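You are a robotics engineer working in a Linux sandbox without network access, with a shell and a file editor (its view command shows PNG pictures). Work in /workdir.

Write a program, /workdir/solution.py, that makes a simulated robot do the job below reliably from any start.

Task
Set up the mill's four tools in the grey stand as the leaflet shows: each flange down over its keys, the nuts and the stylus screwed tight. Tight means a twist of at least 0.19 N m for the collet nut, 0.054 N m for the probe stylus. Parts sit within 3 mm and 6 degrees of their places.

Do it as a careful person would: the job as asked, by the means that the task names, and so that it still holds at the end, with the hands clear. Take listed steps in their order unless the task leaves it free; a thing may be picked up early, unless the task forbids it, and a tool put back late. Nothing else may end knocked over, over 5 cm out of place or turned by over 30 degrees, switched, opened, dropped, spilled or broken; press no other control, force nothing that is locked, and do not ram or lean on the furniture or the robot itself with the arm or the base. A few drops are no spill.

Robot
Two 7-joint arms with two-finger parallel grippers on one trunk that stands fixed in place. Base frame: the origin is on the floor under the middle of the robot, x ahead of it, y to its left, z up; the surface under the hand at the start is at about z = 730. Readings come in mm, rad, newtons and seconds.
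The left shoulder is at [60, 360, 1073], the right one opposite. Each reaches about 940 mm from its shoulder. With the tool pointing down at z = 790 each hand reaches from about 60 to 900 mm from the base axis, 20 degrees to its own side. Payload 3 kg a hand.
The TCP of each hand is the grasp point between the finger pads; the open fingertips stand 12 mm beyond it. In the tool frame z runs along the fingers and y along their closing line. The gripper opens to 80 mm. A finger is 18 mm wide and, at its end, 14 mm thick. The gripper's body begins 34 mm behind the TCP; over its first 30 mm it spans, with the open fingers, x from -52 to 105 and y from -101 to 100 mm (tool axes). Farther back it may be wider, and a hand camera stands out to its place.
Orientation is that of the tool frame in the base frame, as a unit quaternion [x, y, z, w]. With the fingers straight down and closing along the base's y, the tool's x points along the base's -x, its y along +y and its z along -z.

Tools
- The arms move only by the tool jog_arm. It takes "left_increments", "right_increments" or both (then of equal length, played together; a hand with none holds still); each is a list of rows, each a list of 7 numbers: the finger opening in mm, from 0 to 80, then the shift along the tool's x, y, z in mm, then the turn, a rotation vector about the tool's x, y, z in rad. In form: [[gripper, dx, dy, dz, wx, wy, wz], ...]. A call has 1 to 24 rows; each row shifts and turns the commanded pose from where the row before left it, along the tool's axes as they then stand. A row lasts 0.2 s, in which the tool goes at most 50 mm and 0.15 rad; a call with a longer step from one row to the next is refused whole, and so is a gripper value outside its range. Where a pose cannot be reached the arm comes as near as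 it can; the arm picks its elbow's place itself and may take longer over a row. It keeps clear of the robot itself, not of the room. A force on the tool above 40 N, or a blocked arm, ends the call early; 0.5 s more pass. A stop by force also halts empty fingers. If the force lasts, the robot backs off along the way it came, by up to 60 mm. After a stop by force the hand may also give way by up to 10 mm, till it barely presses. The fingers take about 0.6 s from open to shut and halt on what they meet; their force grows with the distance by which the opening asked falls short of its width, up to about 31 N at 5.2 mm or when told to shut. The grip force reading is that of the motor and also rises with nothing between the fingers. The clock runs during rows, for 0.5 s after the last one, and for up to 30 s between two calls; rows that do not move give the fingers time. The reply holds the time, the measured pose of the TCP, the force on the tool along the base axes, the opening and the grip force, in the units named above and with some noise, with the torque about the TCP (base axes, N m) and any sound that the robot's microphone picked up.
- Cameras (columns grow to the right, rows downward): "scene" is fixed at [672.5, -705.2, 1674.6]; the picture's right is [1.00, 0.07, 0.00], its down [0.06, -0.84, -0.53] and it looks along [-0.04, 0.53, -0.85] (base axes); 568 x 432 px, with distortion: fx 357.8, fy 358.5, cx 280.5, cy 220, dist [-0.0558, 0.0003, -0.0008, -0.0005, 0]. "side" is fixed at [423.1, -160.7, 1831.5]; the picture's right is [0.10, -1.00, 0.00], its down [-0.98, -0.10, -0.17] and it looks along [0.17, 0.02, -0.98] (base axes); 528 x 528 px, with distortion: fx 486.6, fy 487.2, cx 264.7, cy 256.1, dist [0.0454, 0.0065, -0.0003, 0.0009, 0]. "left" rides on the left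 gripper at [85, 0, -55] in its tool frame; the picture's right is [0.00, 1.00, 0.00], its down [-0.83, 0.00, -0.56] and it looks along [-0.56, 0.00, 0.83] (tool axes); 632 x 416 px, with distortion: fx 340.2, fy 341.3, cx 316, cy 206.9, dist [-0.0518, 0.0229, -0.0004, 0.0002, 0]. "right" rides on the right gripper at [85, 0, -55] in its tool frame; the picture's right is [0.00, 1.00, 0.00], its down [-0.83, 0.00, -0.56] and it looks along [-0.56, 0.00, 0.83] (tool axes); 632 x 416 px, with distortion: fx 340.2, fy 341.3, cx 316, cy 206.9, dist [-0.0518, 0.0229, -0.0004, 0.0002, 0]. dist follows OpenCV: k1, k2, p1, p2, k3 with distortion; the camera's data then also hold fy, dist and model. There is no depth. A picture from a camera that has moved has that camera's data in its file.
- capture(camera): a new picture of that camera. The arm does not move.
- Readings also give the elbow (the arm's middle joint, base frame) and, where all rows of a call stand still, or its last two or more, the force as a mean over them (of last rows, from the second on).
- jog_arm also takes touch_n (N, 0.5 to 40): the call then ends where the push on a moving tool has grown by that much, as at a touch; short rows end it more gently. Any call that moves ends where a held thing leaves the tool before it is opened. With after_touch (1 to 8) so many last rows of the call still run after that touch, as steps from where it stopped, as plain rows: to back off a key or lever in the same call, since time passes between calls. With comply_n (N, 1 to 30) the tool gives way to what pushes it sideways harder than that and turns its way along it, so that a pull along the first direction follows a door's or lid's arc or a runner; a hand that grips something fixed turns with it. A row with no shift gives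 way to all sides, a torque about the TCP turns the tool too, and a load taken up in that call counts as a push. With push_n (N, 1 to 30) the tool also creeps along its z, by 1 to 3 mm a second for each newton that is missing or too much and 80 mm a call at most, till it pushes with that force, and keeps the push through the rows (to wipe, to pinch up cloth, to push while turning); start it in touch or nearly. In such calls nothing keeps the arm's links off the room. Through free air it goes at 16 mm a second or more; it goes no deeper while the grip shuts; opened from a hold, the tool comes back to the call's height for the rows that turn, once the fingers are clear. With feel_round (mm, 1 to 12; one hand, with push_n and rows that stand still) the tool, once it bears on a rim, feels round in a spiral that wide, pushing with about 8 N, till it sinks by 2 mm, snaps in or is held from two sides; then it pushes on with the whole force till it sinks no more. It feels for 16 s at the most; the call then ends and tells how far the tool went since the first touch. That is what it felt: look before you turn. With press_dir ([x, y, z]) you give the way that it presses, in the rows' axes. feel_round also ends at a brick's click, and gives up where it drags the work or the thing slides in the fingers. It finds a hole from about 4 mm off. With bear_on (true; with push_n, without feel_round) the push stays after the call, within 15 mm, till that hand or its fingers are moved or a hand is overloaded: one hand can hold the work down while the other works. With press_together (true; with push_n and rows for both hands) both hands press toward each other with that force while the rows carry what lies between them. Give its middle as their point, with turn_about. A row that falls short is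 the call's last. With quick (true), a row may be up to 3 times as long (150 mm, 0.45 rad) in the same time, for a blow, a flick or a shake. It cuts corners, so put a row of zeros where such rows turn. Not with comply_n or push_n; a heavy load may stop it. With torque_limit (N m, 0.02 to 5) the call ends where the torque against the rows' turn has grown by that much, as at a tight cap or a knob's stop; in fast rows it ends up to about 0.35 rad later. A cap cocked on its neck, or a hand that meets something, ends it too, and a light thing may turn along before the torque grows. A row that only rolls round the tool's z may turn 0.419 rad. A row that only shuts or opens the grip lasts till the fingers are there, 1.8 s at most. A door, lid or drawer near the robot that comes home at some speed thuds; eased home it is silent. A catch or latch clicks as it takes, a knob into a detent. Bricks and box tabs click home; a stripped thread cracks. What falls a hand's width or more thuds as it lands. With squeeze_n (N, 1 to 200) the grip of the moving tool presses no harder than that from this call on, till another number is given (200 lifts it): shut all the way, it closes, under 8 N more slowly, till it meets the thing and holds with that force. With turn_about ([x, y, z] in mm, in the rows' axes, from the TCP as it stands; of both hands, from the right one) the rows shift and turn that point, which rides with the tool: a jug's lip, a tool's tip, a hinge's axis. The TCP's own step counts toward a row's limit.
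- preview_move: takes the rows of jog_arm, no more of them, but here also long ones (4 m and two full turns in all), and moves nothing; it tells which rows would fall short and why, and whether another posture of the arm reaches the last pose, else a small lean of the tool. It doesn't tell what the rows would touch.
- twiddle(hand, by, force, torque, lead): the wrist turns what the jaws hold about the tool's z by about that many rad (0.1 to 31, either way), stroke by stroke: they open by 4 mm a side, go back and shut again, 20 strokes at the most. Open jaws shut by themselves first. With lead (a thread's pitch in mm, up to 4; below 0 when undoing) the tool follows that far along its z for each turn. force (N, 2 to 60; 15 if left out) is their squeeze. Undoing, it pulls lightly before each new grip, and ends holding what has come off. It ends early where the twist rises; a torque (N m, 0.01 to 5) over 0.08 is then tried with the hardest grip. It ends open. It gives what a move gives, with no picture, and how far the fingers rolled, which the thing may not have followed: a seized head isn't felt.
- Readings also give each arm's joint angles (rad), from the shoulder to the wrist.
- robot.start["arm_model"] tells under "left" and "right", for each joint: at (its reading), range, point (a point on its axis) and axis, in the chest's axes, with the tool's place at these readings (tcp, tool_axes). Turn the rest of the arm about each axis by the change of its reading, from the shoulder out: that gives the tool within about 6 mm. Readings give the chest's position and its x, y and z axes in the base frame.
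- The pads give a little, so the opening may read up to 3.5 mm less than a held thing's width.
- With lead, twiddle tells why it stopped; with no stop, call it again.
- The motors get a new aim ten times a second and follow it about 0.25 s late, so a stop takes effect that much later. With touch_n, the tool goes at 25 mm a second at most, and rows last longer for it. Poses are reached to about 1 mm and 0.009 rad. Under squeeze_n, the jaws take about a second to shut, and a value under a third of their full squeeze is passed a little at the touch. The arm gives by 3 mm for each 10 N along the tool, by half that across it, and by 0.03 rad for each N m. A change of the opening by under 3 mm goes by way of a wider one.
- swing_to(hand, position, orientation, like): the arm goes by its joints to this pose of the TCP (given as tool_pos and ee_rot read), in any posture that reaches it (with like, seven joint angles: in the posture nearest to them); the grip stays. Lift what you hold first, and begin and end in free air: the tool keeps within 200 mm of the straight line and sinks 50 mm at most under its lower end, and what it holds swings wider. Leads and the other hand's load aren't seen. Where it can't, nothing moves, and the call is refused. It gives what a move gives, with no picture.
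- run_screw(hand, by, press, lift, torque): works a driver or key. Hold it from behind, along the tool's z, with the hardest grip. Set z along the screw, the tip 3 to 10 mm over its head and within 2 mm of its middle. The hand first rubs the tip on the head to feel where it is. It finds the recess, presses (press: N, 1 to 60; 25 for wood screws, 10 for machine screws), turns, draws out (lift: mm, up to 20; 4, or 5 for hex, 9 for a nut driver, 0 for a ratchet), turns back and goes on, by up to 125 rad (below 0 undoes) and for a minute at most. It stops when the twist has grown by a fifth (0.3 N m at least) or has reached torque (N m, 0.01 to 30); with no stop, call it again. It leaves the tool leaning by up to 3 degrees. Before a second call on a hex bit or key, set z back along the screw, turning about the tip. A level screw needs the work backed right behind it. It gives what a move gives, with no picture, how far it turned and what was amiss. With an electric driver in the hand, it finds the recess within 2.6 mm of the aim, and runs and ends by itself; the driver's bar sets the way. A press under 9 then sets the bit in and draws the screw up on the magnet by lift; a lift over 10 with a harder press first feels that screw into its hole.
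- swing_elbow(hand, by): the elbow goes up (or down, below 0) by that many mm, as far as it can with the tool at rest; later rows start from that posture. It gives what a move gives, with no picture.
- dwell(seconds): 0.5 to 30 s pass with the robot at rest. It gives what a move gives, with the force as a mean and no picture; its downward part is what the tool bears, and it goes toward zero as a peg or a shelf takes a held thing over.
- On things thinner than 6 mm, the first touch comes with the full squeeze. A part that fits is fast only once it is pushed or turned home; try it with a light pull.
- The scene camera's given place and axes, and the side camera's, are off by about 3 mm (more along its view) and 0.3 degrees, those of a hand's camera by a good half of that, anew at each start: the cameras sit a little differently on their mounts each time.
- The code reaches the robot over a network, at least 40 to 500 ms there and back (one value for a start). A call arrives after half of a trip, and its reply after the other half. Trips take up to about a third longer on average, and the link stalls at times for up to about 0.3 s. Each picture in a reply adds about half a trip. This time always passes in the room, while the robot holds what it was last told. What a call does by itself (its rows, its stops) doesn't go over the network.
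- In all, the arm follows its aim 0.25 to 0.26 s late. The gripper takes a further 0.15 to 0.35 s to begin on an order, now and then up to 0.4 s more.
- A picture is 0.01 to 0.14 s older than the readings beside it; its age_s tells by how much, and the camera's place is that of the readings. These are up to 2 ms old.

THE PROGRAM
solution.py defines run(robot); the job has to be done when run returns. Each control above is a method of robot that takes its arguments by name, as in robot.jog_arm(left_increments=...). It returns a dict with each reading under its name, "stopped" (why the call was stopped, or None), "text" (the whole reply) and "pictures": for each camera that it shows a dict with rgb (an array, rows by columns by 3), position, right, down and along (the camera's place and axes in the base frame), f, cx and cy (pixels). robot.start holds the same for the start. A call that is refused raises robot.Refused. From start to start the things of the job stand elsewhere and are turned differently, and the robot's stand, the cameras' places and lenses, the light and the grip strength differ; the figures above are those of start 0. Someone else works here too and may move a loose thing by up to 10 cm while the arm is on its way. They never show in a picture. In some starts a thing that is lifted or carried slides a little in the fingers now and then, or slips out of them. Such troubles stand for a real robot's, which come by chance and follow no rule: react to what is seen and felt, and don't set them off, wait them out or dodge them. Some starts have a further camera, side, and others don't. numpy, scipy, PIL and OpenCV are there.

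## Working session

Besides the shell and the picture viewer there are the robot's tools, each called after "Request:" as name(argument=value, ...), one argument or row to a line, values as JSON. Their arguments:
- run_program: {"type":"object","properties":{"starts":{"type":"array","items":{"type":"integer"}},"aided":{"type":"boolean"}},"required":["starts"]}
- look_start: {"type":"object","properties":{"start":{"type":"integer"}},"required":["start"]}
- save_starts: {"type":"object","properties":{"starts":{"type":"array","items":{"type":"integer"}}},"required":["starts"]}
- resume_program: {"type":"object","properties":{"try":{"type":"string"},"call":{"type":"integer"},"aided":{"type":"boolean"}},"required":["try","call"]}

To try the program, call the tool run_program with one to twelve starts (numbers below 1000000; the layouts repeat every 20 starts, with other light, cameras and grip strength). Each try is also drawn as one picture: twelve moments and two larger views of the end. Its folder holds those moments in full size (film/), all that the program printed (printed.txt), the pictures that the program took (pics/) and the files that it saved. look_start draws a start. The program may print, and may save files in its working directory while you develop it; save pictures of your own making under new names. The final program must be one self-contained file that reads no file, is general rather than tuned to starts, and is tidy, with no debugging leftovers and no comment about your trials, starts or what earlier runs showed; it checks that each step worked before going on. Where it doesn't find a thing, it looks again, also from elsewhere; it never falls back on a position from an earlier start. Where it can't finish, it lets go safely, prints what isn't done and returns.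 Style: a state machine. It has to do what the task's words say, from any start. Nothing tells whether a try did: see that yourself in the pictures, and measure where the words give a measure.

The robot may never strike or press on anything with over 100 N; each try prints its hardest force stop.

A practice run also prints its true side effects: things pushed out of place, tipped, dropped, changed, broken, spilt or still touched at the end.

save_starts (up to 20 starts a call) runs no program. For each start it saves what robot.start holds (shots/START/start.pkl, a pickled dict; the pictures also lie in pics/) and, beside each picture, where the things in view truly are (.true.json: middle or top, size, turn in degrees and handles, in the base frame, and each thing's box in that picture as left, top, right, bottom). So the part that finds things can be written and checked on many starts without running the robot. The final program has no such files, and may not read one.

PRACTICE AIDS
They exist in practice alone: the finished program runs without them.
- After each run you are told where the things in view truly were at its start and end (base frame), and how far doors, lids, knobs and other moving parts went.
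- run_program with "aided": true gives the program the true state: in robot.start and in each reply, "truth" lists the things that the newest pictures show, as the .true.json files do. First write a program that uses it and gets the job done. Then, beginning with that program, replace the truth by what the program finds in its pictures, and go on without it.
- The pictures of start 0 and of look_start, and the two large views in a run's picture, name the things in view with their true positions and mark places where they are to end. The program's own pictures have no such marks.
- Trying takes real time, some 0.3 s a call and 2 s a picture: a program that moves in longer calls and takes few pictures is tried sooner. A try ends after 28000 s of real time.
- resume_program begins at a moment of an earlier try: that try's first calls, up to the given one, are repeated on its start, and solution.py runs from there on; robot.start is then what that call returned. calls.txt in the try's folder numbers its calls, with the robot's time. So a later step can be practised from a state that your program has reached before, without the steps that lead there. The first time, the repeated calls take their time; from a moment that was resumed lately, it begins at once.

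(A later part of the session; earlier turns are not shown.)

View /workdir/start0/pics/000_side.png

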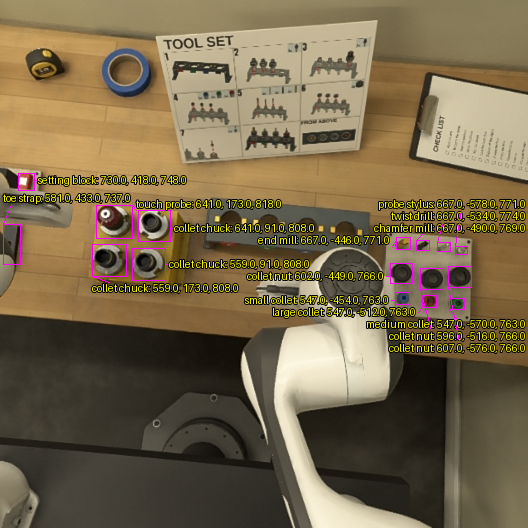

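```bash
cd /workdir && ls runs/011_start1/*.png runs/011_start1/*.jpg 2>/dev/null; cat runs/011_start1/printed.txt | cut -c1-260 | sed -n 1,140p
```

```text
runs/011_start1/film.png
   2.2 go [ 450.3  480.6 1099. ] err [ 0.3  0.6 -1. ] [-4. -2.  0.] yaw 0 F [1.0, 0.1, -0.1] T [0.04, 0.03, -0.03] op 79.6 j7 -0.209 
   5.2 go [ 598.2 -478.2 1099.9] err [-1.8  1.8 -0.1] [-1. -1.  4.] yaw 0 F [0.1, -0.4, -1.5] T [-0.03, -0.02, 0.0] op 80.1 j7 -0.208 
   8.6 go [ 599.  -182.2 1101.3] err [-1.  -2.2  1.3] [ 1. -1.  4.] yaw 0 F [0.5, 0.4, -0.6] T [-0.01, -0.04, -0.01] op 80.1 j7 0.276 
  11.5 go [ 597.8   96.2 1100.4] err [ -2.2 -23.8   0.4] [2. 1. 2.] yaw 0 F [0.5, -1.0, 0.5] T [0.04, 0.02, 0.0] op 80.1 j7 0.726 ['right hand out of reach, approached as far as the arm can: row 7 (row 7: the arm is stretched; short by 24.0 mm and 0.0 rad)']
  14.5 go [598.9 108.  969.5] err [ -1.1 -24.   -0.5] [-0.  2. -2.] yaw 0 F [0.3, 0.2, 0.3] T [0.01, -0.01, -0.01] op 80.1 j7 0.703 
  18.0 go [599.8 108.6 969.8] err [ -0.2 -23.4  -0.2] [0. 4. 1.] yaw 90 F [0.9, 0.1, -0.1] T [-0.05, 0.04, 0.01] op 80.1 j7 -0.675 
  23.8 go [ 669.3 -253.9  970. ] err [ -0.7 -23.9   0. ] [ 6.  0. -3.] yaw -90 F [-0.4, 0.3, 0.2] T [0.0, -0.01, -0.03] op 80.1 j7 1.689 
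  24.9 go [ 669.1 -254.4  928.3] err [ -0.9 -24.4  -1.7] [ 3.  0. -0.] yaw -90 F [0.5, 0.0, -0.5] T [-0.03, 0.0, 0.01] op 80.1 j7 1.676 
  28.7 go [ 670.8 -212.6  929.2] err [  0.8 -23.6  -0.8] [-4.  2.  0.] yaw 0 F [-0.7, 0.3, -0.2] T [-0.03, -0.03, -0.01] op 80.1 j7 0.26 
  32.5 go [ 670.6 -171.7  929.8] err [  0.6 -23.7  -0.2] [-3.  0.  0.] yaw 90 F [0.2, 0.6, -0.5] T [-0.03, 0.0, -0.01] op 80.1 j7 -1.152 
  36.3 go [ 670.  -212.7  929.2] err [  0.  -23.7  -0.8] [0. 0. 2.] yaw 180 F [0.4, -0.2, -0.6] T [-0.02, 0.0, -0.01] op 80.1 j7 -2.698 
  42.3 go [581.6  10.1 949.1] err [ -0.4 -23.   -0.9] [ 0.  0. -4.] yaw -2 F [-0.3, -0.1, -0.2] T [-0.02, 0.02, -0.01] op 62.1 j7 0.724 
  44.5 go [558.2  67.4 949.7] err [ -0.8 -23.6  -0.3] [1. 2. 2.] yaw -50 F [0.5, -0.3, 0.9] T [-0.01, 0.0, 0.0] op 62.1 j7 1.609 
  46.0 fix [559.7  91.2 949.5] err [ 0.7  0.2 -0.5] [1. 2. 4.] yaw -50 F [-0.8, 0.1, 0.3] T [0.01, 0.02, 0.01] op 62.1 j7 1.637 
  47.2 fix [559.3  91.6 950.5] err [0.3 0.6 0.5] [ 1.  2. -5.] yaw -50 F [0.2, -0.4, -0.3] T [-0.02, -0.01, 0.0] op 62.1 j7 1.646 
  51.1 go [557.8  90.3 876.5] err [-1.2 -0.7  0.5] [ 1.  2. -5.] yaw -50 F [-0.2, 0.6, 0.4] T [-0.02, 0.0, 0.0] op 62.1 j7 1.651 
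  53.1 grip 0 [558.3  90.7 876.9] err [-0.7 -0.3  0.9] [ 3. -4. -5.] yaw -50 F [4.1, 2.5, 0.0] T [-0.01, -0.03, 0.01] op 30.3 j7 1.653 
  55.1 lift [ 558.3   90.4 1034.4] err [-0.7 -0.6 -0.6] [ 1.  2. -5.] yaw -50 F [-0.3, 1.0, -10.5] T [-0.01, 0.04, -0.02] op 30.3 j7 1.637 
  57.7 carry [668.8 -68.2 987.3] err [-1.2 -1.8  2.3] [-2.  0. -3.] yaw -15 F [0.0, -0.5, -10.6] T [0.04, -0.02, 0.04] op 30.3 j7 0.74 
  58.9 fix [669.8 -65.9 984.4] err [-0.2  0.5 -0.6] [-2.  0. -5.] yaw -15 F [0.3, 1.0, -9.7] T [-0.01, 0.02, 0.02] op 30.3 j7 0.744 
   TRUE H0_held collet chuck [559.0, 173.0, 808.0] -65.0 0 [735.0, 882.0]
   TRUE H0_held collet chuck [670.0, -66.0, 916.0] -90.0 0 [842.0, 990.0]
   TRUE H0_held collet chuck [641.0, 91.0, 808.0] -30.0 0 [735.0, 882.0]
  61.6 down [669.5 -65.8 895.3] err [-0.5  0.6 -0.7] [-2.  0. -5.] yaw -15 F [-0.1, 0.1, -10.0] T [0.04, 0.02, 0.0] op 30.3 j7 0.752 
  62.8 fix [670.5 -66.5 895.7] err [ 0.5 -0.1 -0.3] [-2.  0.  3.] yaw -15 F [-0.5, 0.9, -10.1] T [-0.03, 0.02, 0.01] op 30.3 j7 0.742 
  63.9 fix [669.7 -66.2 895.5] err [-0.3  0.2 -0.5] [ 8. -1.  3.] yaw -15 F [-0.3, 0.2, -10.5] T [-0.02, -0.02, 0.01] op 30.3 j7 0.737 
  66.1 seat [670.4 -65.9 882. ] err [ 0.4  0.5 11. ] [6. 1. 3.] yaw -15 F [-1.0, -0.9, -9.5] T [-0.06, 0.03, -0.01] op 30.3 j7 0.738 ["stopped in row 7 (right hand): the force on the tool changed by as much as was asked; the commanded pose now lies on the row'
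ON KEYS
   TRUE H0_keys collet chuck [559.0, 173.0, 808.0] -65.0 0 [735.0, 882.0]
   TRUE H0_keys collet chuck [670.0, -66.0, 813.0] -90.0 1 [739.0, 887.0]
   TRUE H0_keys collet chuck [641.0, 91.0, 808.0] -30.0 0 [735.0, 882.0]
  68.3 roll [670.9 -66.8 878.4] err [0. 0. 0.] [0. 0. 0.] yaw -18 F [-1.1, -2.1, -7.8] T [-0.01, 0.04, 0.31] op 31.0 j7 0.792 
  69.7 grip 62 [671.1 -66.  879.5] err [0.2 0.8 1.1] [ -1.  -4. -12.] yaw -18 F [0.1, -0.9, 0.5] T [-0.01, 0.03, 0.05] op 61.7 j7 0.806 
  71.0 go [670.3 -66.2 949.9] err [ 0.3  0.2 -0.1] [  4.  -3. -12.] yaw -18 F [0.8, -0.2, -0.9] T [-0.02, 0.01, -0.01] op 61.7 j7 0.801 
   TRUE H0_put collet chuck [559.0, 173.0, 808.0] -65.0 0 [735.0, 882.0]
   TRUE H0_put collet chuck [670.0, -66.0, 808.0] -90.0 0 [735.0, 882.0]
   TRUE H0_put collet chuck [641.0, 91.0, 808.0] -30.0 0 [735.0, 882.0]
  73.8 go [560.7 175.9 950.3] err [1.7 2.9 0.3] [ -2.  -2. -12.] yaw 10 F [0.0, 0.1, 0.4] T [0.0, -0.01, -0.01] op 61.7 j7 0.737 
  75.3 fix [559.6 172.6 950.1] err [ 0.6 -0.4  0.1] [-2. -2. -4.] yaw 10 F [-0.3, 0.5, -0.1] T [0.01, 0.01, 0.01] op 61.7 j7 0.728 
  76.6 fix [559.7 172.6 950. ] err [ 0.7 -0.4  0. ] [-2. -2.  4.] yaw 10 F [-0.4, 0.5, 0.4] T [0.01, -0.03, 0.05] op 61.7 j7 0.719 
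  80.4 go [559.7 172.5 876.6] err [ 0.7 -0.5  0.6] [-2. -2.  4.] yaw 10 F [-0.3, 0.3, 0.1] T [-0.04, 0.0, 0.03] op 61.7 j7 0.73 
  82.5 grip 0 [559.6 172.7 876.6] err [ 0.6 -0.3  0.6] [ 0. -4.  4.] yaw 10 F [0.9, 2.1, 0.8] T [-0.18, -0.03, 0.01] op 30.4 j7 0.73 
  84.7 lift [ 558.6  170.7 1035.4] err [-0.4 -2.3  0.4] [ 4. -2.  4.] yaw 10 F [-1.0, -0.9, -8.8] T [0.0, 0.0, 0.0] op 30.4 j7 0.703 
  88.0 carry [ 671.4 -150.   983.8] err [ 1.4 -1.6 -1.2] [6. 1. 3.] yaw -15 F [0.0, -0.3, -9.6] T [0.01, 0.01, -0.03] op 30.4 j7 0.595 
  89.2 fix [ 669.8 -148.2  985. ] err [-0.2  0.2  0. ] [-3. -4.  1.] yaw -15 F [-0.1, -0.3, -10.6] T [0.0, -0.02, 0.02] op 30.4 j7 0.607 
   TRUE H1_held collet chuck [670.0, -148.0, 917.0] -90.0 1 [843.0, 991.0]
   TRUE H1_held collet chuck [670.0, -66.0, 808.0] -90.0 0 [735.0, 882.0]
   TRUE H1_held collet chuck [641.0, 91.0, 808.0] -30.0 0 [735.0, 882.0]
  91.8 down [ 669.1 -147.2  895. ] err [-0.9  1.2 -1. ] [-3. -4.  1.] yaw -15 F [0.6, -0.2, -10.0] T [0.03, 0.01, 0.04] op 30.4 j7 0.614 
  92.9 fix [ 670.8 -147.8  896.6] err [0.8 0.6 0.6] [3. 6. 1.] yaw -15 F [0.7, 0.4, -10.3] T [0.0, 0.01, 0.03] op 30.4 j7 0.607 
  94.1 fix [ 670.5 -149.2  895.7] err [ 0.5 -0.8 -0.3] [-3. -4. -7.] yaw -15 F [0.9, 0.3, -10.3] T [-0.03, -0.01, 0.01] op 30.4 j7 0.618 
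  96.7 seat [ 670.6 -149.7  876.7] err [ 0.6 -1.3  5.7] [-0. -2. -7.] yaw -15 F [-0.6, 0.9, -8.0] T [0.04, 0.0, 0.02] op 30.4 j7 0.618 ["stopped in row 9 (right hand): the force on the tool changed by as much as was asked; the commanded pose now lies on the ro
  98.1 grip 62 [ 670.8 -149.1  876.8] err [0.2 0.6 0.1] [-2. -2. -0.] yaw -15 F [-0.1, -0.1, -0.4] T [0.03, -0.01, 0.02] op 62.3 j7 0.618 
  99.5 go [ 670.3 -148.4  950.3] err [0.3 0.  0.3] [-1. -4. -0.] yaw -15 F [0.0, -0.2, 0.2] T [0.01, 0.01, 0.0] op 62.3 j7 0.616 
   TRUE H1_put collet chuck [670.0, -149.0, 808.0] -90.0 0 [735.0, 882.0]
   TRUE H1_put collet chuck [670.0, -66.0, 808.0] -90.0 0 [735.0, 882.0]
   TRUE H1_put collet chuck [641.0, 91.0, 808.0] -30.0 0 [735.0, 882.0]
 102.8 go [639.1  92.3 948.7] err [-1.9  1.3 -1.3] [0. 0. 3.] yaw 45 F [0.4, 1.2, -0.1] T [0.02, -0.04, -0.01] op 62.3 j7 -0.03 
 104.4 fix [641.3  91.5 949.9] err [ 0.3  0.5 -0.1] [1. 3. 3.] yaw 45 F [0.4, 0.9, 0.2] T [0.01, 0.02, -0.03] op 62.3 j7 -0.033 
 105.6 fix [640.9  91.3 949.9] err [-0.1  0.3 -0.1] [-3. -8. -6.] yaw 45 F [0.2, 0.1, 0.2] T [-0.01, 0.02, 0.02] op 62.3 j7 -0.019 
 109.3 go [641.4  90.5 876.8] err [ 0.4 -0.5  0.8] [-3. -8. -6.] yaw 45 F [0.4, -0.4, 0.3] T [0.03, -0.04, 0.01] op 62.3 j7 -0.009 
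 111.2 grip 0 [641.   90.9 876.8] err [ 0.  -0.1  0.8] [-0. -4. -4.] yaw 45 F [-0.1, -0.2, 0.2] T [-0.05, 0.1, 0.0] op 30.6 j7 -0.012 
 113.2 lift [ 640.8   90.6 1035.7] err [-0.2 -0.4  0.7] [-1. -3. -4.] yaw 45 F [0.4, 0.5, -9.9] T [0.02, 0.03, -0.02] op 30.6 j7 -0.038 
 116.6 carry [ 669.9 -232.2  988.3] err [-0.1 -1.8  3.3] [-3. -4.  1.] yaw -15 F [-0.5, -0.5, -9.3] T [0.0, -0.01, 0.03] op 30.6 j7 0.475 
 117.8 fix [ 669.6 -230.1  984.7] err [-0.4  0.3 -0.3] [-3. -4.  1.] yaw -15 F [-0.5, -1.0, -9.9] T [-0.01, -0.01, 0.01] op 30.6 j7 0.478 
   TRUE H2_held collet chuck [670.0, -149.0, 808.0] -90.0 0 [735.0, 882.0]
   TRUE H2_held collet chuck [670.0, -66.0, 808.0] -90.0 0 [735.0, 882.0]
   TRUE H2_held collet chuck [671.0, -230.0, 916.0] -90.0 1 [842.0, 991.0]
 120.4 down [ 668.3 -230.2  894.8] err [-1.7  0.2 -1.2] [-3. -4.  1.] yaw -15 F [0.9, -0.6, -10.4] T [0.01, 0.01, -0.01] op 30.6 j7 0.482 
 121.5 fix [ 670.1 -231.   895.6] err [ 0.1 -0.6 -0.4] [ 1.  8. -7.] yaw -15 F [0.0, 0.2, -8.9] T [-0.03, 0.03, 0.01] op 30.6 j7 0.483 
 122.7 fix [ 670.3 -230.2  896.5] err [0.3 0.2 0.5] [-2. -2.  1.] yaw -15 F [0.2, 0.1, -10.7] T [0.02, 0.0, -0.02] op 30.6 j7 0.48 
 125.0 seat [ 670.4 -229.9  881.5] err [ 0.4  0.5 10.5] [-2.  0.  1.] yaw -15 F [-0.3, -0.3, -10.0] T [0.03, 0.01, 0.02] op 30.6 j7 0.482 ["stopped in row 7 (right hand): the force on the tool changed by as much as was asked; the commanded pose now lies on the
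ON KEYS
   TRUE H2_keys collet chuck [670.0, -149.0, 808.0] -90.0 0 [735.0, 882.0]
   TRUE H2_keys collet chuck [670.0, -66.0, 808.0] -90.0 0 [735.0, 882.0]
   TRUE H2_keys collet chuck [670.0, -230.0, 813.0] -90.0 0 [739.0, 886.0]
 127.1 roll [ 671.  -230.6  877.9] err [0. 0. 0.] [0. 0. 0.] yaw -18 F [-0.3, -3.8, -5.1] T [-0.13, 0.01, 0.42] op 30.7 j7 0.531 
 128.9 grip 62 [ 671.1 -230.6  878.1] err [0.1 0.  0.2] [ 2. -0.  2.] yaw -18 F [-0.2, 0.4, -0.1] T [0.01, 0.01, 0.01] op 61.5 j7 0.529 
 130.3 go [ 670.7 -229.9  946.8] err [ 0.7  0.5 -3.2] [  6.  -3. -14.] yaw -18 F [0.0, 0.0, -0.3] T [0.02, 0.01, -0.01] op 61.5 j7 0.534 
   TRUE H2_put collet chuck [670.0, -149.0, 808.0] -90.0 0 [735.0, 882.0]
   TRUE H2_put collet chuck [670.0, -66.0, 808.0] -90.0 0 [735.0, 882.0]
   TRUE H2_put collet chuck [670.0, -230.0, 808.0] -91.0 0 [735.0, 882.0]
 133.7 go [647.3 174.7 950.2] err [6.3 1.7 0.2] [  6.   2. -18.] yaw 0 F [-0.5, 0.1, 1.0] T [-0.03, 0.03, -0.01] op 61.5 j7 0.794 
 135.3 fix [641.7 171.8 950.5] err [ 0.7 -1.2  0.5] [ 4.  2. -2.] yaw 0 F [-0.4, 0.8, -0.6] T [0.0, 0.02, 0.01] op 61.5 j7 0.784 
 136.5 fix [641.2 173.4 949.5] err [ 0.2  0.4 -0.5] [-8. -4. -2.] yaw 0 F [0.1, -0.1, -0.1] T [-0.01, 0.0, 0.0] op 61.5 j7 0.791 
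 140.2 go [640.4 172.2 877. ] err [-0.6 -0.8  1. ] [-8. -4. -2.] yaw 0 F [-0.3, -0.2, -0.8] T [-0.04, -0.01, -0.01] op 61.5 j7 0.796 
 142.4 grip 0 [640.4 172.5 877.4] err [-0.6 -0.5  1.4] [-4. -4. -2.] yaw 0 F [-1.6, -1.7, 0.9] T [0.15, -0.04, -0.01] op 43.5 j7 0.794 
 144.9 lift [ 639.3  174.1 1033.8] err [-1.7  1.1 -1.2] [-2. -4.  0.] yaw 0 F [-0.9, 0.6, -11.2] T [0.0, 0.0, 0.01] op 43.5 j7 0.798 
 149.3 carry [ 672.5 -311.9  987.5] err [2.5 0.5 2.5] [-4.  1. -1.] yaw -15 F [0.5, -0.8, -9.9] T [0.01, 0.0, -0.01] op 43.5 j7 0.377 
 150.5 fix [ 669.5 -312.1  984.8] err [-0.5  0.3 -0.2] [-4.  1. -1.] yaw -15 F [-0.5, -0.4, -10.0] T [0.0, 0.01, -0.02] op 43.5 j7 0.377 
   TRUE H3_held touch probe [670.0, -312.0, 926.0] -90.0 0 [843.0, 1009.0]
   TRUE H3_held probe stylus [667.0, -578.0, 771.0] -90.0 0 [747.0, 796.0]
 153.3 down [ 670.6 -311.3  895. ] err [ 0.6  1.1 -1. ] [-4.  1. -1.] yaw -15 F [0.4, 0.5, -10.8] T [-0.02, 0.03, -0.01] op 43.5 j7 0.396 
 154.5 fix [ 669.2 -312.3  896.3] err [-0.8  0.1  0.3] [ 2. -0.  5.] yaw -15 F [-0.1, 0.4, -10.6] T [0.02, -0.02, -0.01] op 43.5 j7 0.382 
 155.7 fix [ 669.7 -313.5  895.4] err [-0.3 -1.1 -0.6] [ 2.  2. -3.] yaw -15 F [0.7, -0.1, -9.6] T [-0.01, 0.01, -0.03] op 43.5 j7 0.387 
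 158.3 seat [ 669.4 -312.9  877.3] err [-0.6 -0.5  6.3] [ 2.  2. -3.] yaw -15 F [-0.1, 0.5, -8.9] T [-0.05, 0.02, 0.07] op 43.5 j7 0.393 ["stopped in row 9 (right hand): the force on the tool changed by as much as was asked; the commanded pose now lies on the 
 159.7 grip 62 [ 669.4 -313.5  877.5] err [ 0.  -0.6  0.2] [-0. -2. -0.] yaw -15 F [0.1, -0.8, 0.2] T [-0.04, -0.01, 0.01] op 61.5 j7 0.391 
 161.0 go [ 670.1 -313.2  949.5] err [ 0.1 -0.8 -0.5] [2. 2. 0.] yaw -15 F [-0.1, 0.1, -0.7] T [0.01, 0.0, -0.02] op 61.5 j7 0.375 
   TRUE H3_put touch probe [670.0, -313.0, 818.0] -90.0 0 [735.0, 901.0]
   TRUE H3_put probe stylus [667.0, -578.0, 771.0] -90.0 0 [747.0, 796.0]
 163.8 go [ 598.6 -513.5  879.4] err [-1.4 -1.5 -0.6] [ 2. -6. -2.] yaw 0 F [0.0, 0.4, -0.3] T [0.03, -0.03, 0.02] op 61.5 j7 -0.271 
 167.5 go [ 600.2 -512.5  900.5] err [ 0.2 -0.5  0.5] [-1. -1.  0.] yaw 90 F [0.3, 0.5, -0.5] T [0.02, 0.0, 0.01] op 61.5 j7 -1.766 
 172.3 go [ 546.9 -513.1  840.7] err [-0.1 -1.1 -0.3] [-4. -8.  0.] yaw 0 F [-0.3, -0.7, -0.7] T [-0.02, 0.0, -0.02] op 39.5 j7 -0.227 
   TRUE K0_pre large collet [547.0, -512.0, 763.0] -90.0 0 [746.0, 781.0]
 173.8 fix [ 547.2 -511.8  841. ] err [0.2 0.2 0. ] [-2.  2.  2.] yaw 0 F [0.2, -0.4, -0.2] T [-0.03, 0.01, 0.01] op 39.5 j7 -0.227 
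 177.0 go [ 546.1 -511.4  780.9] err [-0.9  0.6 -0.1] [-2.  2.  2.] yaw 0 F [0.0, 0.1, 0.5] T [-0.02, 0.01, -0.01] op 39.5 j7 -0.19 
 178.4 grip 0 [ 546.4 -511.7  781.2] err [-0.6  0.3  0.2] [0. 8. 2.] yaw 0 F [1.8, -0.4, 1.3] T [-0.05, 0.02, 0.02] op 24.0 j7 -0.192 
 179.5 lift [ 545.6 -511.3  804.7] err [-1.4  0.7 -1.3] [ 2. 10.  2.] yaw 0 F [-0.2, -0.7, 0.1] T [0.0, 0.01, -0.01] op 24.0 j7 -0.208 
 184.1 carry [669.5 -66.4 926. ] err [-0.5  0.   1. ] [2. 6. 2.] yaw 0 F [-0.3, -0.4, -0.3] T [0.03, -0.01, 0.02] op 24.0 j7 0.604 
 185.3 fix [670.5 -66.8 924.4] err [ 0.5 -0.4 -0.6] [-2. -4.  2.] yaw 0 F [0.4, 0.1, -0.3] T [-0.03, 0.01, -0.01] op 24.0 j7 0.609 
 186.5 fix [669.4 -65.7 926. ] err [-0.6  0.7  1. ] [2. 6. 2.] yaw 0 F [0.8, -0.4, -0.4] T [-0.04, 0.02, -0.03] op 24.0 j7 0.606 
   TRUE K0_held large collet [670.0, -66.0, 908.0] -90.0 1 [891.0, 926.0]
 190.1 insert [669.3 -65.9 895.1] err [-0.7  0.5  5.1] [0. 6. 2.] yaw 0 F [0.8, 0.1, 0.4] T [-0.03, 0.03, 0.03] op 24.0 j7 0.614 ["stopped in row 12 (right hand): the force on the tool changed by as much as was asked; the commanded pose now lies on the row's l
 191.9 grip 40 [669.3 -66.  895.1] err [ 0.  -0.1  0. ] [0. 0. 0.] yaw 0 F [0.3, 0.1, -0.2] T [0.02, 0.0, -0.02] op 39.9 j7 0.614 
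 193.1 go [668.9 -67.1 954.8] err [-1.1 -0.7 -0.2] [ 6. -6.  0.] yaw 0 F [0.0, 1.0, -0.6] T [0.0, 0.02, -0.04] op 39.9 j7 0.588 
   TRUE K0_put large collet [670.0, -66.0, 878.0] -90.0 0 [860.0, 895.0]
 197.8 go [ 543.1 -569.6  842.4] err [-3.9  0.4  1.4] [ 0. -6. -4.] yaw 0 F [-0.4, 0.4, 0.1] T [0.02, -0.01, 0.0] op 39.9 j7 -0.356 
   TRUE K1_pre medium collet [547.0, -570.0, 763.0] -90.0 0 [746.0, 781.0]
 199.4 fix [ 546.9 -569.7  839.9] err [-0.1  0.3 -1.1] [ 4.  4. -4.] yaw 0 F [-0.2, 0.1, -0.1] T [-0.02, 0.0, 0.02] op 39.9 j7 -0.351 
 202.6 go [ 548.6 -569.4  776.7] err [ 1.6  0.6 -4.3] [ 4.  4. -4.] yaw 0 F [0.1, -0.9, 0.7] T [-0.01, -0.01, -0.02] op 39.9 j7 -0.328 
 204.0 grip 0 [ 548.6 -569.4  777. ] err [ 1.6  0.6 -4. ] [ 6.  4. -4.] yaw 0 F [0.0, 0.4, -0.4] T [0.04, 0.01, -0.03] op 24.5 j7 -0.33 
 205.2 lift [ 548.3 -569.8  802.6] err [ 1.3  0.2 -3.4] [ 4.  4. -4.] yaw 0 F [-0.7, -0.6, -1.5] T [0.0, 0.01, -0.01] op 24.5 j7 -0.339 
 209.6 carry [ 672.5 -149.2  921.8] err [ 2.5 -0.8 -3.2] [4. 2. 2.] yaw 0 F [0.6, -0.5, -0.6] T [-0.02, -0.03, 0.01] op 24.5 j7 0.468 
 210.8 fix [ 670.3 -148.3  925.9] err [0.3 0.1 0.9] [4. 2. 2.] yaw 0 F [-0.1, 0.3, -0.3] T [-0.01, 0.0, 0.01] op 24.5 j7 0.469 
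   TRUE K1_held medium collet [669.0, -148.0, 912.0] -90.0 1 [895.0, 930.0]
 214.7 insert [ 670.3 -148.8  894.3] err [ 0.3 -0.4  4.3] [4. 0. 2.] yaw 0 F [4.1, -1.0, 0.2] T [0.04, -0.04, 0.01] op 24.5 j7 0.482 ["stopped in row 12 (right hand): the force on the tool changed by as much as was asked; the commanded pose now lies on the row
 216.1 grip 40 [ 669.5 -148.8  894.2] err [-0.8  0.  -0.1] [0. 0. 0.] yaw 0 F [-0.5, 0.3, -0.3] T [0.0, 0.0, 0.0] op 40.3 j7 0.483 
 217.7 go [ 668.9 -147.6  957.2] err [-1.1  0.8  2.2] [-4.  2. -0.] yaw 0 F [0.7, -0.4, 0.5] T [0.03, -0.01, 0.02] op 40.3 j7 0.459 
   TRUE K1_put medium collet [670.0, -149.0, 878.0] -91.0 0 [860.0, 895.0]
 221.5 go [ 545.9 -453.   843. ] err [-1.1  1.   2. ] [-4.  4.  2.] yaw 0 F [1.4, -0.1, 0.4] T [-0.02, 0.04, -0.01] op 40.3 j7 -0.117 
   TRUE K2_pre small collet [547.0, -454.0, 763.0] -90.0 0 [746.0, 781.0]
 223.1 fix [ 547.  -453.2  840.9] err [ 0.   0.8 -0.1] [ 0. -4. -8.] yaw 0 F [0.0, -0.2, -0.4] T [-0.05, 0.02, 0.02] op 40.3 j7 -0.117 
 224.2 fix [ 546.4 -454.4  841.1] err [-0.6 -0.4  0.1] [ 0. -4.  2.] yaw 0 F [0.6, -0.6, -0.5] T [-0.02, 0.02, 0.0] op 40.3 j7 -0.127 
 227.4 go [ 546.9 -456.5  783.2] err [-0.1 -2.5  2.2] [ 0. -4.  2.] yaw 0 F [0.3, -0.6, 0.2] T [0.0, 0.0, 0.01] op 40.3 j7 -0.073 
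 228.7 grip 0 [ 547.  -456.1  783.4] err [ 0.  -2.1  2.4] [ 0. -4.  2.] yaw 0 F [-0.3, 1.5, 1.1] T [0.0, 0.0, -0.02] op 24.2 j7 -0.073 
 229.9 lift [ 546.1 -454.9  806.9] err [-0.9 -0.9  0.9] [ 0. -2.  2.] yaw 0 F [-1.0, 0.5, -1.7] T [-0.02, 0.0, 0.02] op 24.2 j7 -0.087 
 233.6 carry [ 669.2 -231.9  924. ] err [-0.8 -1.5 -1. ] [ 0. -4.  2.] yaw 0 F [0.3, 0.4, -1.4] T [0.02, 0.0, 0.02] op 24.2 j7 0.319 
 234.8 fix [ 670.  -230.8  925. ] err [ 0.  -0.4  0. ] [2. 6. 2.] yaw 0 F [0.0, 0.0, -0.8] T [-0.01, -0.01, -0.05] op 24.2 j7 0.316 
   TRUE K2_held small collet [670.0, -230.0, 906.0] -90.0 4 [887.0, 924.0]
 238.3 insert [ 670.2 -230.4  897.3] err [0.2 0.  7.3] [2. 6. 2.] yaw 0 F [-0.2, -0.8, -0.4] T [-0.01, -0.01, 0.0] op 24.1 j7 0.328 ["stopped in row 12 (right hand): the force on the tool changed by as much as was asked; the commanded pose now lies on the row'
```

```bash
cd /workdir && cat runs/011_start1/printed.txt | cut -c1-200 | sed -n '141,420p' | grep -v "^   TRUE.*chuck" | grep -v " fix " | awk 'NR<=125' | cut -c1-175
```

```text
 239.4 grip 40 [ 669.2 -229.1  897.3] err [-1.   1.3  0. ] [0. 0. 0.] yaw 0 F [-0.3, 0.2, -0.5] T [-0.01, 0.0, 0.0] op 40.2 j7 0.332 
 240.7 go [ 669.9 -229.   955.7] err [-0.1  1.4  0.7] [-2. -2.  0.] yaw 0 F [-0.4, 0.4, 0.2] T [-0.02, 0.03, 0.01] op 40.2 j7 0.307 
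   TRUE K2_put small collet [670.0, -230.0, 878.0] -91.0 0 [860.0, 895.0]
 244.4 go [ 667.1 -446.2  857.8] err [ 0.1 -0.2 -0.2] [-2. -1.  2.] yaw 60 F [0.4, 0.3, 0.1] T [0.02, 0.02, 0.01] op 30.0 j7 -1.051 
   TRUE M0_pre end mill [667.0, -446.0, 771.0] -90.0 0 [734.0, 808.0]
 248.0 go [ 666.5 -446.1  798.4] err [-0.5 -0.1  0.4] [-2. -1.  0.] yaw 60 F [0.6, -0.8, -0.4] T [0.02, 0.02, 0.0] op 30.0 j7 -1.004 
 249.3 grip 0 [ 667.2 -445.2  798.6] err [0.2 0.8 0.6] [-2. -1.  0.] yaw 60 F [0.6, 0.9, 0.9] T [0.03, 0.04, 0.0] op 15.5 j7 -1.004 
 250.5 lift [ 666.7 -445.   823.1] err [-0.3  1.   0.1] [-2. -1.  0.] yaw 60 F [0.5, 0.3, -1.9] T [-0.01, -0.01, 0.0] op 15.5 j7 -1.016 
 254.9 carry [669.1 -68.  964.1] err [-0.9 -1.6 -0.9] [ 0. -4.  4.] yaw 0 F [-0.1, 0.5, -1.2] T [0.02, -0.01, -0.03] op 15.5 j7 0.56 
   TRUE M0_held end mill [670.0, -65.0, 938.0] -150.0 0 [901.0, 975.0]
 261.7 insert [670.2 -65.1 924.7] err [0.2 1.3 5.7] [-2.  2.  6.] yaw 0 F [-0.3, -1.2, 0.3] T [0.0, 0.04, -0.02] op 15.5 j7 0.585 ["stopped in row 16 (right hand): the force o
 262.9 grip 30 [670.2 -65.1 924.7] err [0. 0. 0.] [ 2.  0. -0.] yaw 0 F [-0.4, 0.7, 0.7] T [0.01, 0.0, -0.02] op 29.3 j7 0.583 
 264.2 go [670.1 -65.7 984.1] err [0.1 0.7 0.1] [-0.  2. -2.] yaw 0 F [-0.3, 0.3, -0.4] T [-0.02, -0.03, 0.0] op 29.3 j7 0.562 
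   TRUE M0_put end mill [670.0, -66.0, 897.0] -150.0 0 [860.0, 934.0]
 268.4 go [ 662.1 -490.2  854.7] err [-4.9 -0.2  0.7] [ 2.  8. -3.] yaw 60 F [-0.1, -0.1, 0.4] T [-0.01, 0.01, 0.0] op 25.4 j7 -1.117 
   TRUE M1_pre chamfer mill [667.0, -490.0, 769.0] -90.0 0 [734.0, 804.0]
 274.4 go [ 667.6 -490.3  794.2] err [ 0.6 -0.3  0.2] [ 1. -2.  3.] yaw 60 F [-0.9, 0.6, -0.4] T [-0.02, -0.04, -0.02] op 25.4 j7 -1.094 
 275.8 grip 0 [ 667.5 -490.3  794.5] err [ 0.5 -0.3  0.5] [ 0. -4.  3.] yaw 60 F [-0.4, 0.7, 0.3] T [-0.01, 0.01, 0.05] op 11.2 j7 -1.094 
 276.9 lift [ 667.1 -489.3  818.2] err [ 0.1  0.7 -0.8] [ 3. -1.  3.] yaw 60 F [-0.1, 0.0, -1.0] T [0.02, 0.03, 0.01] op 11.2 j7 -1.103 
 281.1 carry [ 670.1 -147.4  960.9] err [ 0.1  1.  -0.1] [ 2. -4.  8.] yaw 0 F [-0.5, -0.2, -0.9] T [0.0, 0.03, 0.01] op 11.2 j7 0.428 
   TRUE M1_held chamfer mill [669.0, -149.0, 934.0] -150.0 1 [899.0, 969.0]
 287.8 insert [ 670.8 -149.   920.5] err [ 0.8 -0.6  5.5] [4. 6. 2.] yaw 0 F [0.5, 0.0, -0.2] T [0.02, -0.02, 0.0] op 11.2 j7 0.454 ["stopped in row 15 (right hand): the force
 289.0 grip 26 [ 670.8 -149.   920.5] err [0. 0. 0.] [0. 0. 0.] yaw 0 F [0.0, -0.2, 0.2] T [-0.02, -0.02, 0.02] op 26.3 j7 0.452 
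 290.1 go [ 668.4 -147.6  980.6] err [-1.6  0.8  0.6] [-8. -0.  0.] yaw 0 F [0.6, 0.2, -0.2] T [0.0, -0.02, 0.03] op 26.3 j7 0.442 
   TRUE M1_put chamfer mill [670.0, -149.0, 895.0] -150.0 0 [860.0, 930.0]
 294.1 go [ 666.9 -532.8  865.9] err [-0.1  1.2  1.9] [-2. -4. -3.] yaw 60 F [-0.5, -0.1, -0.3] T [0.0, 0.02, 0.01] op 22.2 j7 -1.203 
   TRUE M2_pre twist drill [667.0, -534.0, 774.0] -90.0 0 [734.0, 814.0]
 300.0 go [ 665.7 -535.4  803.7] err [-1.3 -1.4 -0.3] [1. 5. 4.] yaw 60 F [-0.5, -0.6, 0.5] T [-0.04, -0.01, 0.05] op 22.2 j7 -1.192 
 301.8 grip 0 [ 665.6 -535.7  803.8] err [-1.4 -1.7 -0.2] [1. 5. 4.] yaw 60 F [-0.2, -0.2, 0.8] T [0.01, -0.02, 0.01] op 6.9 j7 -1.192 
 303.0 lift [ 666.5 -536.1  828.9] err [-0.5 -2.1 -0.1] [3. 6. 4.] yaw 60 F [-0.6, -0.1, -0.3] T [0.0, -0.02, 0.03] op 6.9 j7 -1.203 
 307.0 carry [ 668.7 -230.4  971.9] err [-1.3  0.   0.9] [4. 6. 8.] yaw 0 F [0.5, -1.1, -0.3] T [0.04, 0.0, 0.01] op 6.9 j7 0.276 
   TRUE M2_held twist drill [672.0, -231.0, 941.0] -150.0 1 [901.0, 981.0]
 310.3 insert [ 670.1 -230.4  964.9] err [ 0.1  0.  39.9] [-8.  0.  0.] yaw 0 F [0.8, -0.4, 1.3] T [0.03, -0.01, 0.02] op 6.9 j7 0.297 ["stopped in row 5 (right hand): the for
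 311.5 grip 22 [ 670.1 -230.4  964.9] err [0. 0. 0.] [0. 0. 0.] yaw 0 F [0.2, 0.0, 0.0] T [-0.02, 0.04, 0.03] op 22.4 j7 0.297 ['heard: thud']
 312.4 go [ 669.7 -232.3  989.3] err [-0.3 -1.9 -0.7] [ 2. -2.  0.] yaw 0 F [-0.3, -0.8, -0.3] T [-0.01, 0.01, -0.01] op 22.4 j7 0.278 
   TRUE M2_put twist drill [516.0, -71.0, 734.0] 55.0 90 [729.0, 739.0]
 317.7 go [ 596.6 -455.5  836.6] err [ 0.6 -1.5 -2.4] [ 4. -4.  0.] yaw 90 F [0.8, -0.5, 0.0] T [0.02, 0.03, -0.02] op 54.4 j7 -1.642 
   TRUE N0_pre collet nut [596.0, -454.0, 766.0] -90.0 0 [754.0, 779.0]
   TRUE N0_pre collet nut [607.0, -512.0, 766.0] -90.0 0 [754.0, 779.0]
   TRUE N0_pre collet nut [622.0, -581.0, 766.0] -86.0 0 [754.0, 779.0]
NUT shift 0.0 0.0
 319.2 go [ 596.4 -455.5  836.6] err [ 0.4 -1.5 -2.4] [ 4. -4.  0.] yaw 90 F [0.0, -0.5, 0.1] T [0.02, 0.01, 0.02] op 54.4 j7 -1.642 
 323.6 go [ 594.5 -455.   779.6] err [-1.5 -1.   0.6] [-3.  0.  0.] yaw 90 F [0.9, -0.2, -0.3] T [0.0, -0.04, -0.03] op 54.4 j7 -1.592 
 325.4 grip 0 [ 594.1 -454.9  779.7] err [-1.9 -0.9  0.7] [-1.  7.  0.] yaw 90 F [0.3, -0.1, -0.8] T [0.0, -0.06, -0.04] op 41.6 j7 -1.595 
 326.6 lift [ 594.5 -453.2  804.1] err [-1.5  0.8  0.1] [-3.  8.  0.] yaw 90 F [0.4, -0.5, -0.7] T [-0.04, 0.05, -0.01] op 41.6 j7 -1.607 
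 331.0 carry [670.2 -67.3 977.7] err [ 0.2 -0.9  0.7] [-1. -2. -5.] yaw 150 F [0.3, -0.4, -1.0] T [0.01, -0.01, 0.02] op 41.6 j7 -1.977 
   TRUE N0_held collet nut [669.0, -66.0, 964.0] -26.0 0 [951.0, 976.0]
   TRUE N0_held collet nut [607.0, -512.0, 766.0] -90.0 0 [754.0, 779.0]
   TRUE N0_held collet nut [622.0, -581.0, 766.0] -86.0 0 [754.0, 779.0]
 339.7 insert [671.4 -65.2 906.1] err [1.4 1.2 1.1] [-2. -1.  4.] yaw 150 F [0.8, -1.6, 0.1] T [-0.07, 0.0, -0.03] op 41.6 j7 -1.95 ["stopped in row 24 (right hand): the force
 343.6 start [670.  -66.  903.9] err [0. 0. 0.] [0. 0. 0.] yaw 40 F [-4.2, -3.6, 1.1] T [0.03, 0.03, 0.07] op 41.6 j7 -0.173 
   TRUE N0_start collet nut [671.0, -65.0, 891.0] -136.0 1 [878.0, 904.0]
   TRUE N0_start collet nut [607.0, -512.0, 766.0] -90.0 0 [754.0, 779.0]
   TRUE N0_start collet nut [622.0, -581.0, 766.0] -86.0 0 [754.0, 779.0]
 345.8 grip 52 [670.1 -66.  903.8] err [ 0.1  0.  -0.1] [ 3.  3. -2.] yaw 40 F [0.1, -0.9, -0.2] T [-0.01, -0.01, 0.0] op 51.7 j7 -0.173 
 348.0 roll [670.1 -65.8 904.2] err [0.1 0.2 0.3] [ 1. -5.  4.] yaw 190 F [0.6, 0.1, 0.9] T [0.02, 0.0, 0.01] op 51.7 j7 -2.587 
 349.0 centre [670.2 -65.1 903. ] err [0.2 1.3 0. ] [ 3. -6. -0.] yaw 190 F [0.7, 0.3, -0.2] T [-0.01, -0.01, 0.02] op 51.7 j7 -2.587 
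 350.9 grip 0 [670.4 -66.2 902.9] err [ 0.4  0.2 -0.1] [ 5. -6. -0.] yaw 190 F [-0.1, 0.4, -0.3] T [0.05, 0.0, -0.01] op 41.6 j7 -2.588 
 354.9 roll [670.4 -66.1 901.9] err [ 0.4  0.3 -1.1] [ 1.  2. -9.] yaw -80 F [-3.8, -1.9, -0.1] T [-0.01, -0.03, 0.01] op 41.6 j7 1.768 
   TRUE nut0_s0 collet nut [670.0, -66.0, 889.0] -46.0 0 [877.0, 902.0]
   TRUE nut0_s0 collet nut [607.0, -512.0, 766.0] -90.0 0 [754.0, 779.0]
   TRUE nut0_s0 collet nut [622.0, -581.0, 766.0] -86.0 0 [754.0, 779.0]
 357.3 grip 52 [670.3 -66.2 901.8] err [ 0.3  0.2 -1.2] [  3.   0. -12.] yaw -80 F [-0.4, -0.1, -0.1] T [0.02, 0.03, -0.01] op 51.7 j7 1.772 
 360.5 roll [670.8 -65.7 902.9] err [ 0.8  0.7 -0.1] [2. 0. 6.] yaw 190 F [0.9, -1.0, 0.6] T [-0.01, 0.01, -0.02] op 51.7 j7 -2.592 
 361.5 centre [670.8 -65.5 903.2] err [0.8 0.9 0.2] [ 4.  0. -4.] yaw 190 F [-0.8, -0.2, -0.4] T [0.02, 0.01, 0.0] op 51.7 j7 -2.585 
 363.4 grip 0 [671.  -66.1 903.3] err [1.  0.3 0.3] [ 2.  2. -4.] yaw 190 F [-1.6, -3.1, 0.1] T [0.05, -0.03, -0.02] op 41.2 j7 -2.585 
 367.4 roll [670.4 -65.5 902.5] err [ 0.4  0.9 -0.5] [ 1.  2. -6.] yaw -80 F [-3.9, -2.2, 0.8] T [0.03, -0.07, -0.04] op 41.2 j7 1.77 
 369.3 grip 52 [670.3 -65.5 902.4] err [ 0.3  0.9 -0.6] [ 3.  0. -6.] yaw -80 F [0.5, -0.2, 0.8] T [0.0, 0.04, -0.01] op 51.5 j7 1.768 
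 372.4 roll [671.8 -65.7 902.5] err [ 1.8  0.7 -0.5] [4. 0. 2.] yaw 190 F [-0.8, 0.1, 0.1] T [0.01, 0.02, -0.02] op 51.5 j7 -2.588 
 373.5 centre [671.1 -65.  902.9] err [ 1.1  1.4 -0.1] [ 4. -4. -2.] yaw 190 F [0.3, 0.2, 0.3] T [-0.01, -0.02, 0.02] op 51.5 j7 -2.583 
 374.9 grip 0 [671.5 -66.3 903.1] err [1.5 0.1 0.1] [-2. -4. -6.] yaw 190 F [1.9, -2.5, 1.2] T [0.0, -0.02, 0.03] op 41.4 j7 -2.58 
 378.9 roll [670.  -65.3 901.8] err [ 0.   1.1 -1.2] [ 0.  0. -3.] yaw -80 F [-1.3, -2.3, -0.6] T [-0.01, 0.13, -0.04] op 41.4 j7 1.772 
 380.2 grip 52 [671.3 -64.6 902.9] err [ 1.3  1.8 -0.1] [ 0.  0. -3.] yaw -80 F [0.5, -0.2, 0.3] T [0.01, 0.01, 0.02] op 51.7 j7 1.77 
 383.4 roll [670.1 -65.3 903. ] err [0.1 1.1 0. ] [ 1. -8.  4.] yaw 190 F [-0.6, 0.2, 0.2] T [0.0, 0.0, 0.0] op 51.7 j7 -2.583 
 384.4 centre [670.5 -64.9 902.6] err [ 0.5  1.5 -0.4] [ 3. -6. -6.] yaw 190 F [0.8, 0.8, 0.2] T [-0.01, 0.02, -0.03] op 51.7 j7 -2.574 
 386.5 grip 0 [670.9 -66.4 902.6] err [ 0.9  0.  -0.4] [ 6. -5. -8.] yaw 190 F [0.9, -2.3, 0.2] T [0.06, 0.01, -0.01] op 41.3 j7 -2.576 
 390.5 roll [670.4 -66.  901.9] err [ 0.4  0.4 -1.1] [ 2. -1. -6.] yaw -80 F [-2.2, -2.9, -0.9] T [-0.03, 0.0, -0.03] op 41.3 j7 1.772 
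   TRUE nut0_s3 collet nut [670.0, -66.0, 886.0] -134.0 0 [873.0, 898.0]
   TRUE nut0_s3 collet nut [607.0, -512.0, 766.0] -90.0 0 [754.0, 779.0]
   TRUE nut0_s3 collet nut [622.0, -581.0, 766.0] -86.0 0 [754.0, 779.0]
 392.3 grip 52 [670.5 -65.1 902.7] err [ 0.5  1.3 -0.3] [ 2. -1. -6.] yaw -80 F [0.2, 0.5, -0.8] T [0.04, 0.01, 0.0] op 52.2 j7 1.773 
 395.7 roll [671.4 -65.1 903.4] err [1.4 1.3 0.4] [ 3. -8. -4.] yaw 190 F [-0.5, 0.1, -0.4] T [-0.04, 0.0, -0.02] op 52.2 j7 -2.58 
 396.6 centre [671.5 -65.  903.4] err [1.5 1.4 0.4] [ 3. -6. -6.] yaw 190 F [-0.5, 0.3, 0.4] T [-0.02, -0.02, -0.03] op 52.2 j7 -2.576 
 398.5 grip 0 [671.8 -66.  903.4] err [1.8 0.4 0.4] [ 3. -6. -8.] yaw 190 F [2.0, -2.4, -0.2] T [0.02, -0.05, 0.04] op 41.3 j7 -2.574 
 402.5 roll [670.5 -67.  902.1] err [ 0.5 -0.6 -0.9] [ -3.  -3. -13.] yaw -80 F [-3.3, -4.0, 1.2] T [0.05, 0.03, 0.01] op 40.5 j7 1.778 
 404.6 grip 52 [670.4 -67.2 902. ] err [ 0.4 -0.8 -1. ] [ -3.  -3. -16.] yaw -80 F [0.0, 0.4, -0.5] T [-0.01, -0.01, 0.03] op 52.6 j7 1.782 
 407.8 roll [671.2 -66.  902.9] err [ 1.2  0.4 -0.1] [ 1. -6. -0.] yaw 190 F [-0.6, -0.3, 0.5] T [0.01, -0.01, -0.01] op 52.6 j7 -2.581 
 408.8 centre [671.2 -65.8 902.9] err [ 1.2  0.6 -0.1] [  0.  -4. -10.] yaw 190 F [0.5, 0.4, -0.3] T [0.0, 0.06, 0.0] op 52.6 j7 -2.573 
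 410.1 grip 0 [671.3 -66.1 902.9] err [ 1.3  0.3 -0.1] [  0.  -4. -10.] yaw 190 F [-0.4, -1.2, -0.2] T [0.05, 0.01, -0.04] op 40.5 j7 -2.573 
 412.1 roll [670.1 -65.8 902.8] err [0. 0. 0.] [0. 0. 0.] yaw 111 F [-1.4, 0.2, -0.1] T [-0.01, 0.01, 0.08] op 40.6 j7 -1.312 ['stopped in row 7 (right hand): the torque grew 
 413.5 check [670.2 -66.8 902.9] err [0. 0. 0.] [0. 0. 0.] yaw 109 F [-1.9, 0.3, 0.2] T [0.02, 0.0, 0.07] op 40.7 j7 -1.288 ['stopped in row 3 (right hand): the torque grew by
   TRUE N0_tight collet nut [670.0, -66.0, 884.0] -112.0 0 [872.0, 897.0]
   TRUE N0_tight collet nut [607.0, -512.0, 766.0] -90.0 0 [754.0, 779.0]
   TRUE N0_tight collet nut [622.0, -581.0, 766.0] -86.0 0 [754.0, 779.0]
 415.3 grip 54 [670.2 -66.5 903. ] err [0.  0.3 0.1] [0. 0. 2.] yaw 109 F [0.3, 0.4, 0.3] T [0.02, -0.01, 0.01] op 53.9 j7 -1.288 
 416.6 go [669.7 -66.5 987.4] err [-0.3 -0.1 -2.6] [ 3.  5. -0.] yaw 109 F [0.5, -1.0, 0.4] T [0.03, 0.0, 0.0] op 53.9 j7 -1.319 
 421.3 go [ 606.1 -511.8  838. ] err [-0.9  0.2 -1. ] [0. 0. 0.] yaw 90 F [0.8, 0.7, 0.3] T [0.03, -0.02, 0.03] op 53.9 j7 -1.772 
   TRUE N1_pre collet nut [670.0, -66.0, 884.0] -112.0 0 [872.0, 897.0]
   TRUE N1_pre collet nut [607.0, -512.0, 766.0] -90.0 0 [754.0, 779.0]
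   TRUE N1_pre collet nut [622.0, -581.0, 766.0] -86.0 0 [754.0, 779.0]
NUT shift 0.0 0.0
 422.8 go [ 606.1 -511.7  838. ] err [-0.9  0.3 -1. ] [0. 0. 0.] yaw 90 F [-0.2, 0.2, -0.3] T [-0.02, 0.0, 0.02] op 53.9 j7 -1.772 
 427.4 go [ 605.2 -511.6  778.5] err [-1.8  0.4 -0.5] [0. 0. 0.] yaw 90 F [-0.4, -0.3, 0.0] T [0.0, 0.03, -0.02] op 53.9 j7 -1.749 
 429.2 grip 0 [ 605.3 -511.6  778.9] err [-1.7  0.4 -0.1] [-0. -3.  0.] yaw 90 F [-0.9, -0.2, 0.1] T [-0.01, -0.03, -0.04] op 41.7 j7 -1.749 
 430.6 lift [ 605.4 -512.3  803.7] err [-1.6 -0.3 -0.3] [-0. -3.  0.] yaw 90 F [0.5, 1.0, -0.1] T [0.03, -0.01, 0.01] op 41.7 j7 -1.758 
 435.0 carry [ 670.7 -147.7  977.7] err [0.7 0.7 0.7] [ 1. -4. -5.] yaw 150 F [-0.2, 1.0, -1.5] T [-0.01, -0.01, 0.02] op 41.7 j7 -2.14 
   TRUE N1_held collet nut [670.0, -66.0, 884.0] -112.0 0 [872.0, 897.0]
   TRUE N1_held collet nut [670.0, -148.0, 964.0] -30.0 0 [952.0, 977.0]
   TRUE N1_held collet nut [622.0, -581.0, 766.0] -86.0 0 [754.0, 779.0]
 443.4 insert [ 670.  -148.9  904.4] err [ 0.  -0.5 -0.6] [-1. -4. -5.] yaw 150 F [0.0, 0.1, -1.6] T [0.04, 0.0, 0.0] op 41.7 j7 -2.101 
 444.7 insert [ 670.  -149.1  902.7] err [ 0.  -0.7  3.7] [-1. -4. -5.] yaw 150 F [0.5, -0.6, 0.4] T [0.05, 0.0, -0.01] op 41.7 j7 -2.101 ["stopped in row 2 (right hand): the 
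 448.3 start [ 670.8 -148.8  902.1] err [0. 0. 0.] [0. 0. 0.] yaw 40 F [-0.6, -0.5, 2.9] T [0.01, 0.02, -0.06] op 41.7 j7 -0.323 
   TRUE N1_start collet nut [670.0, -66.0, 884.0] -112.0 0 [872.0, 897.0]
   TRUE N1_start collet nut [670.0, -149.0, 890.0] -140.0 0 [878.0, 903.0]
   TRUE N1_start collet nut [622.0, -581.0, 766.0] -86.0 0 [754.0, 779.0]
 450.0 grip 52 [ 669.6 -148.6  901. ] err [-1.2  0.2 -1.1] [-1.  2. -0.] yaw 40 F [-0.3, 0.0, 0.2] T [-0.05, 0.0, 0.0] op 51.7 j7 -0.321 
 452.0 roll [ 670.8 -148.8  901.7] err [ 0.   0.  -0.4] [-4.  4.  1.] yaw 155 F [-0.2, 0.1, 0.4] T [-0.02, -0.02, -0.02] op 51.7 j7 -2.178 
 452.9 centre [ 669.7 -148.2  902.9] err [-0.3  0.2 -0.1] [-5.  3. -7.] yaw 155 F [0.3, 0.2, -0.2] T [-0.03, 0.0, 0.01] op 51.7 j7 -2.171 
 454.9 grip 0 [ 669.5 -148.6  902.9] err [-0.5 -0.2 -0.1] [2. 2. 1.] yaw 155 F [-0.9, -0.5, -0.3] T [0.22, -0.1, -0.01] op 41.3 j7 -2.183 
 457.3 roll [ 670.8 -149.   902.3] err [ 0.8 -0.6 -0.7] [-1. -4. -9.] yaw 25 F [3.3, 0.1, 0.4] T [0.0, 0.03, -0.04] op 41.3 j7 -0.063 
   TRUE nut1_s0 collet nut [670.0, -66.0, 884.0] -112.0 0 [872.0, 897.0]
   TRUE nut1_s0 collet nut [670.0, -149.0, 890.0] 90.0 0 [877.0, 902.0]
   TRUE nut1_s0 collet nut [622.0, -581.0, 766.0] -86.0 0 [754.0, 779.0]
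 458.8 grip 52 [ 669.5 -148.7  902.3] err [-0.5 -0.3 -0.7] [-1. -4. -1.] yaw 25 F [0.3, -0.2, -0.4] T [0.0, -0.01, -0.01] op 51.6 j7 -0.07 
 460.8 roll [ 669.7 -147.7  901.8] err [-0.3  0.7 -1.2] [-5. -3.  1.] yaw 155 F [-0.3, -0.4, 0.4] T [-0.01, 0.03, 0.02] op 51.6 j7 -2.168 
```

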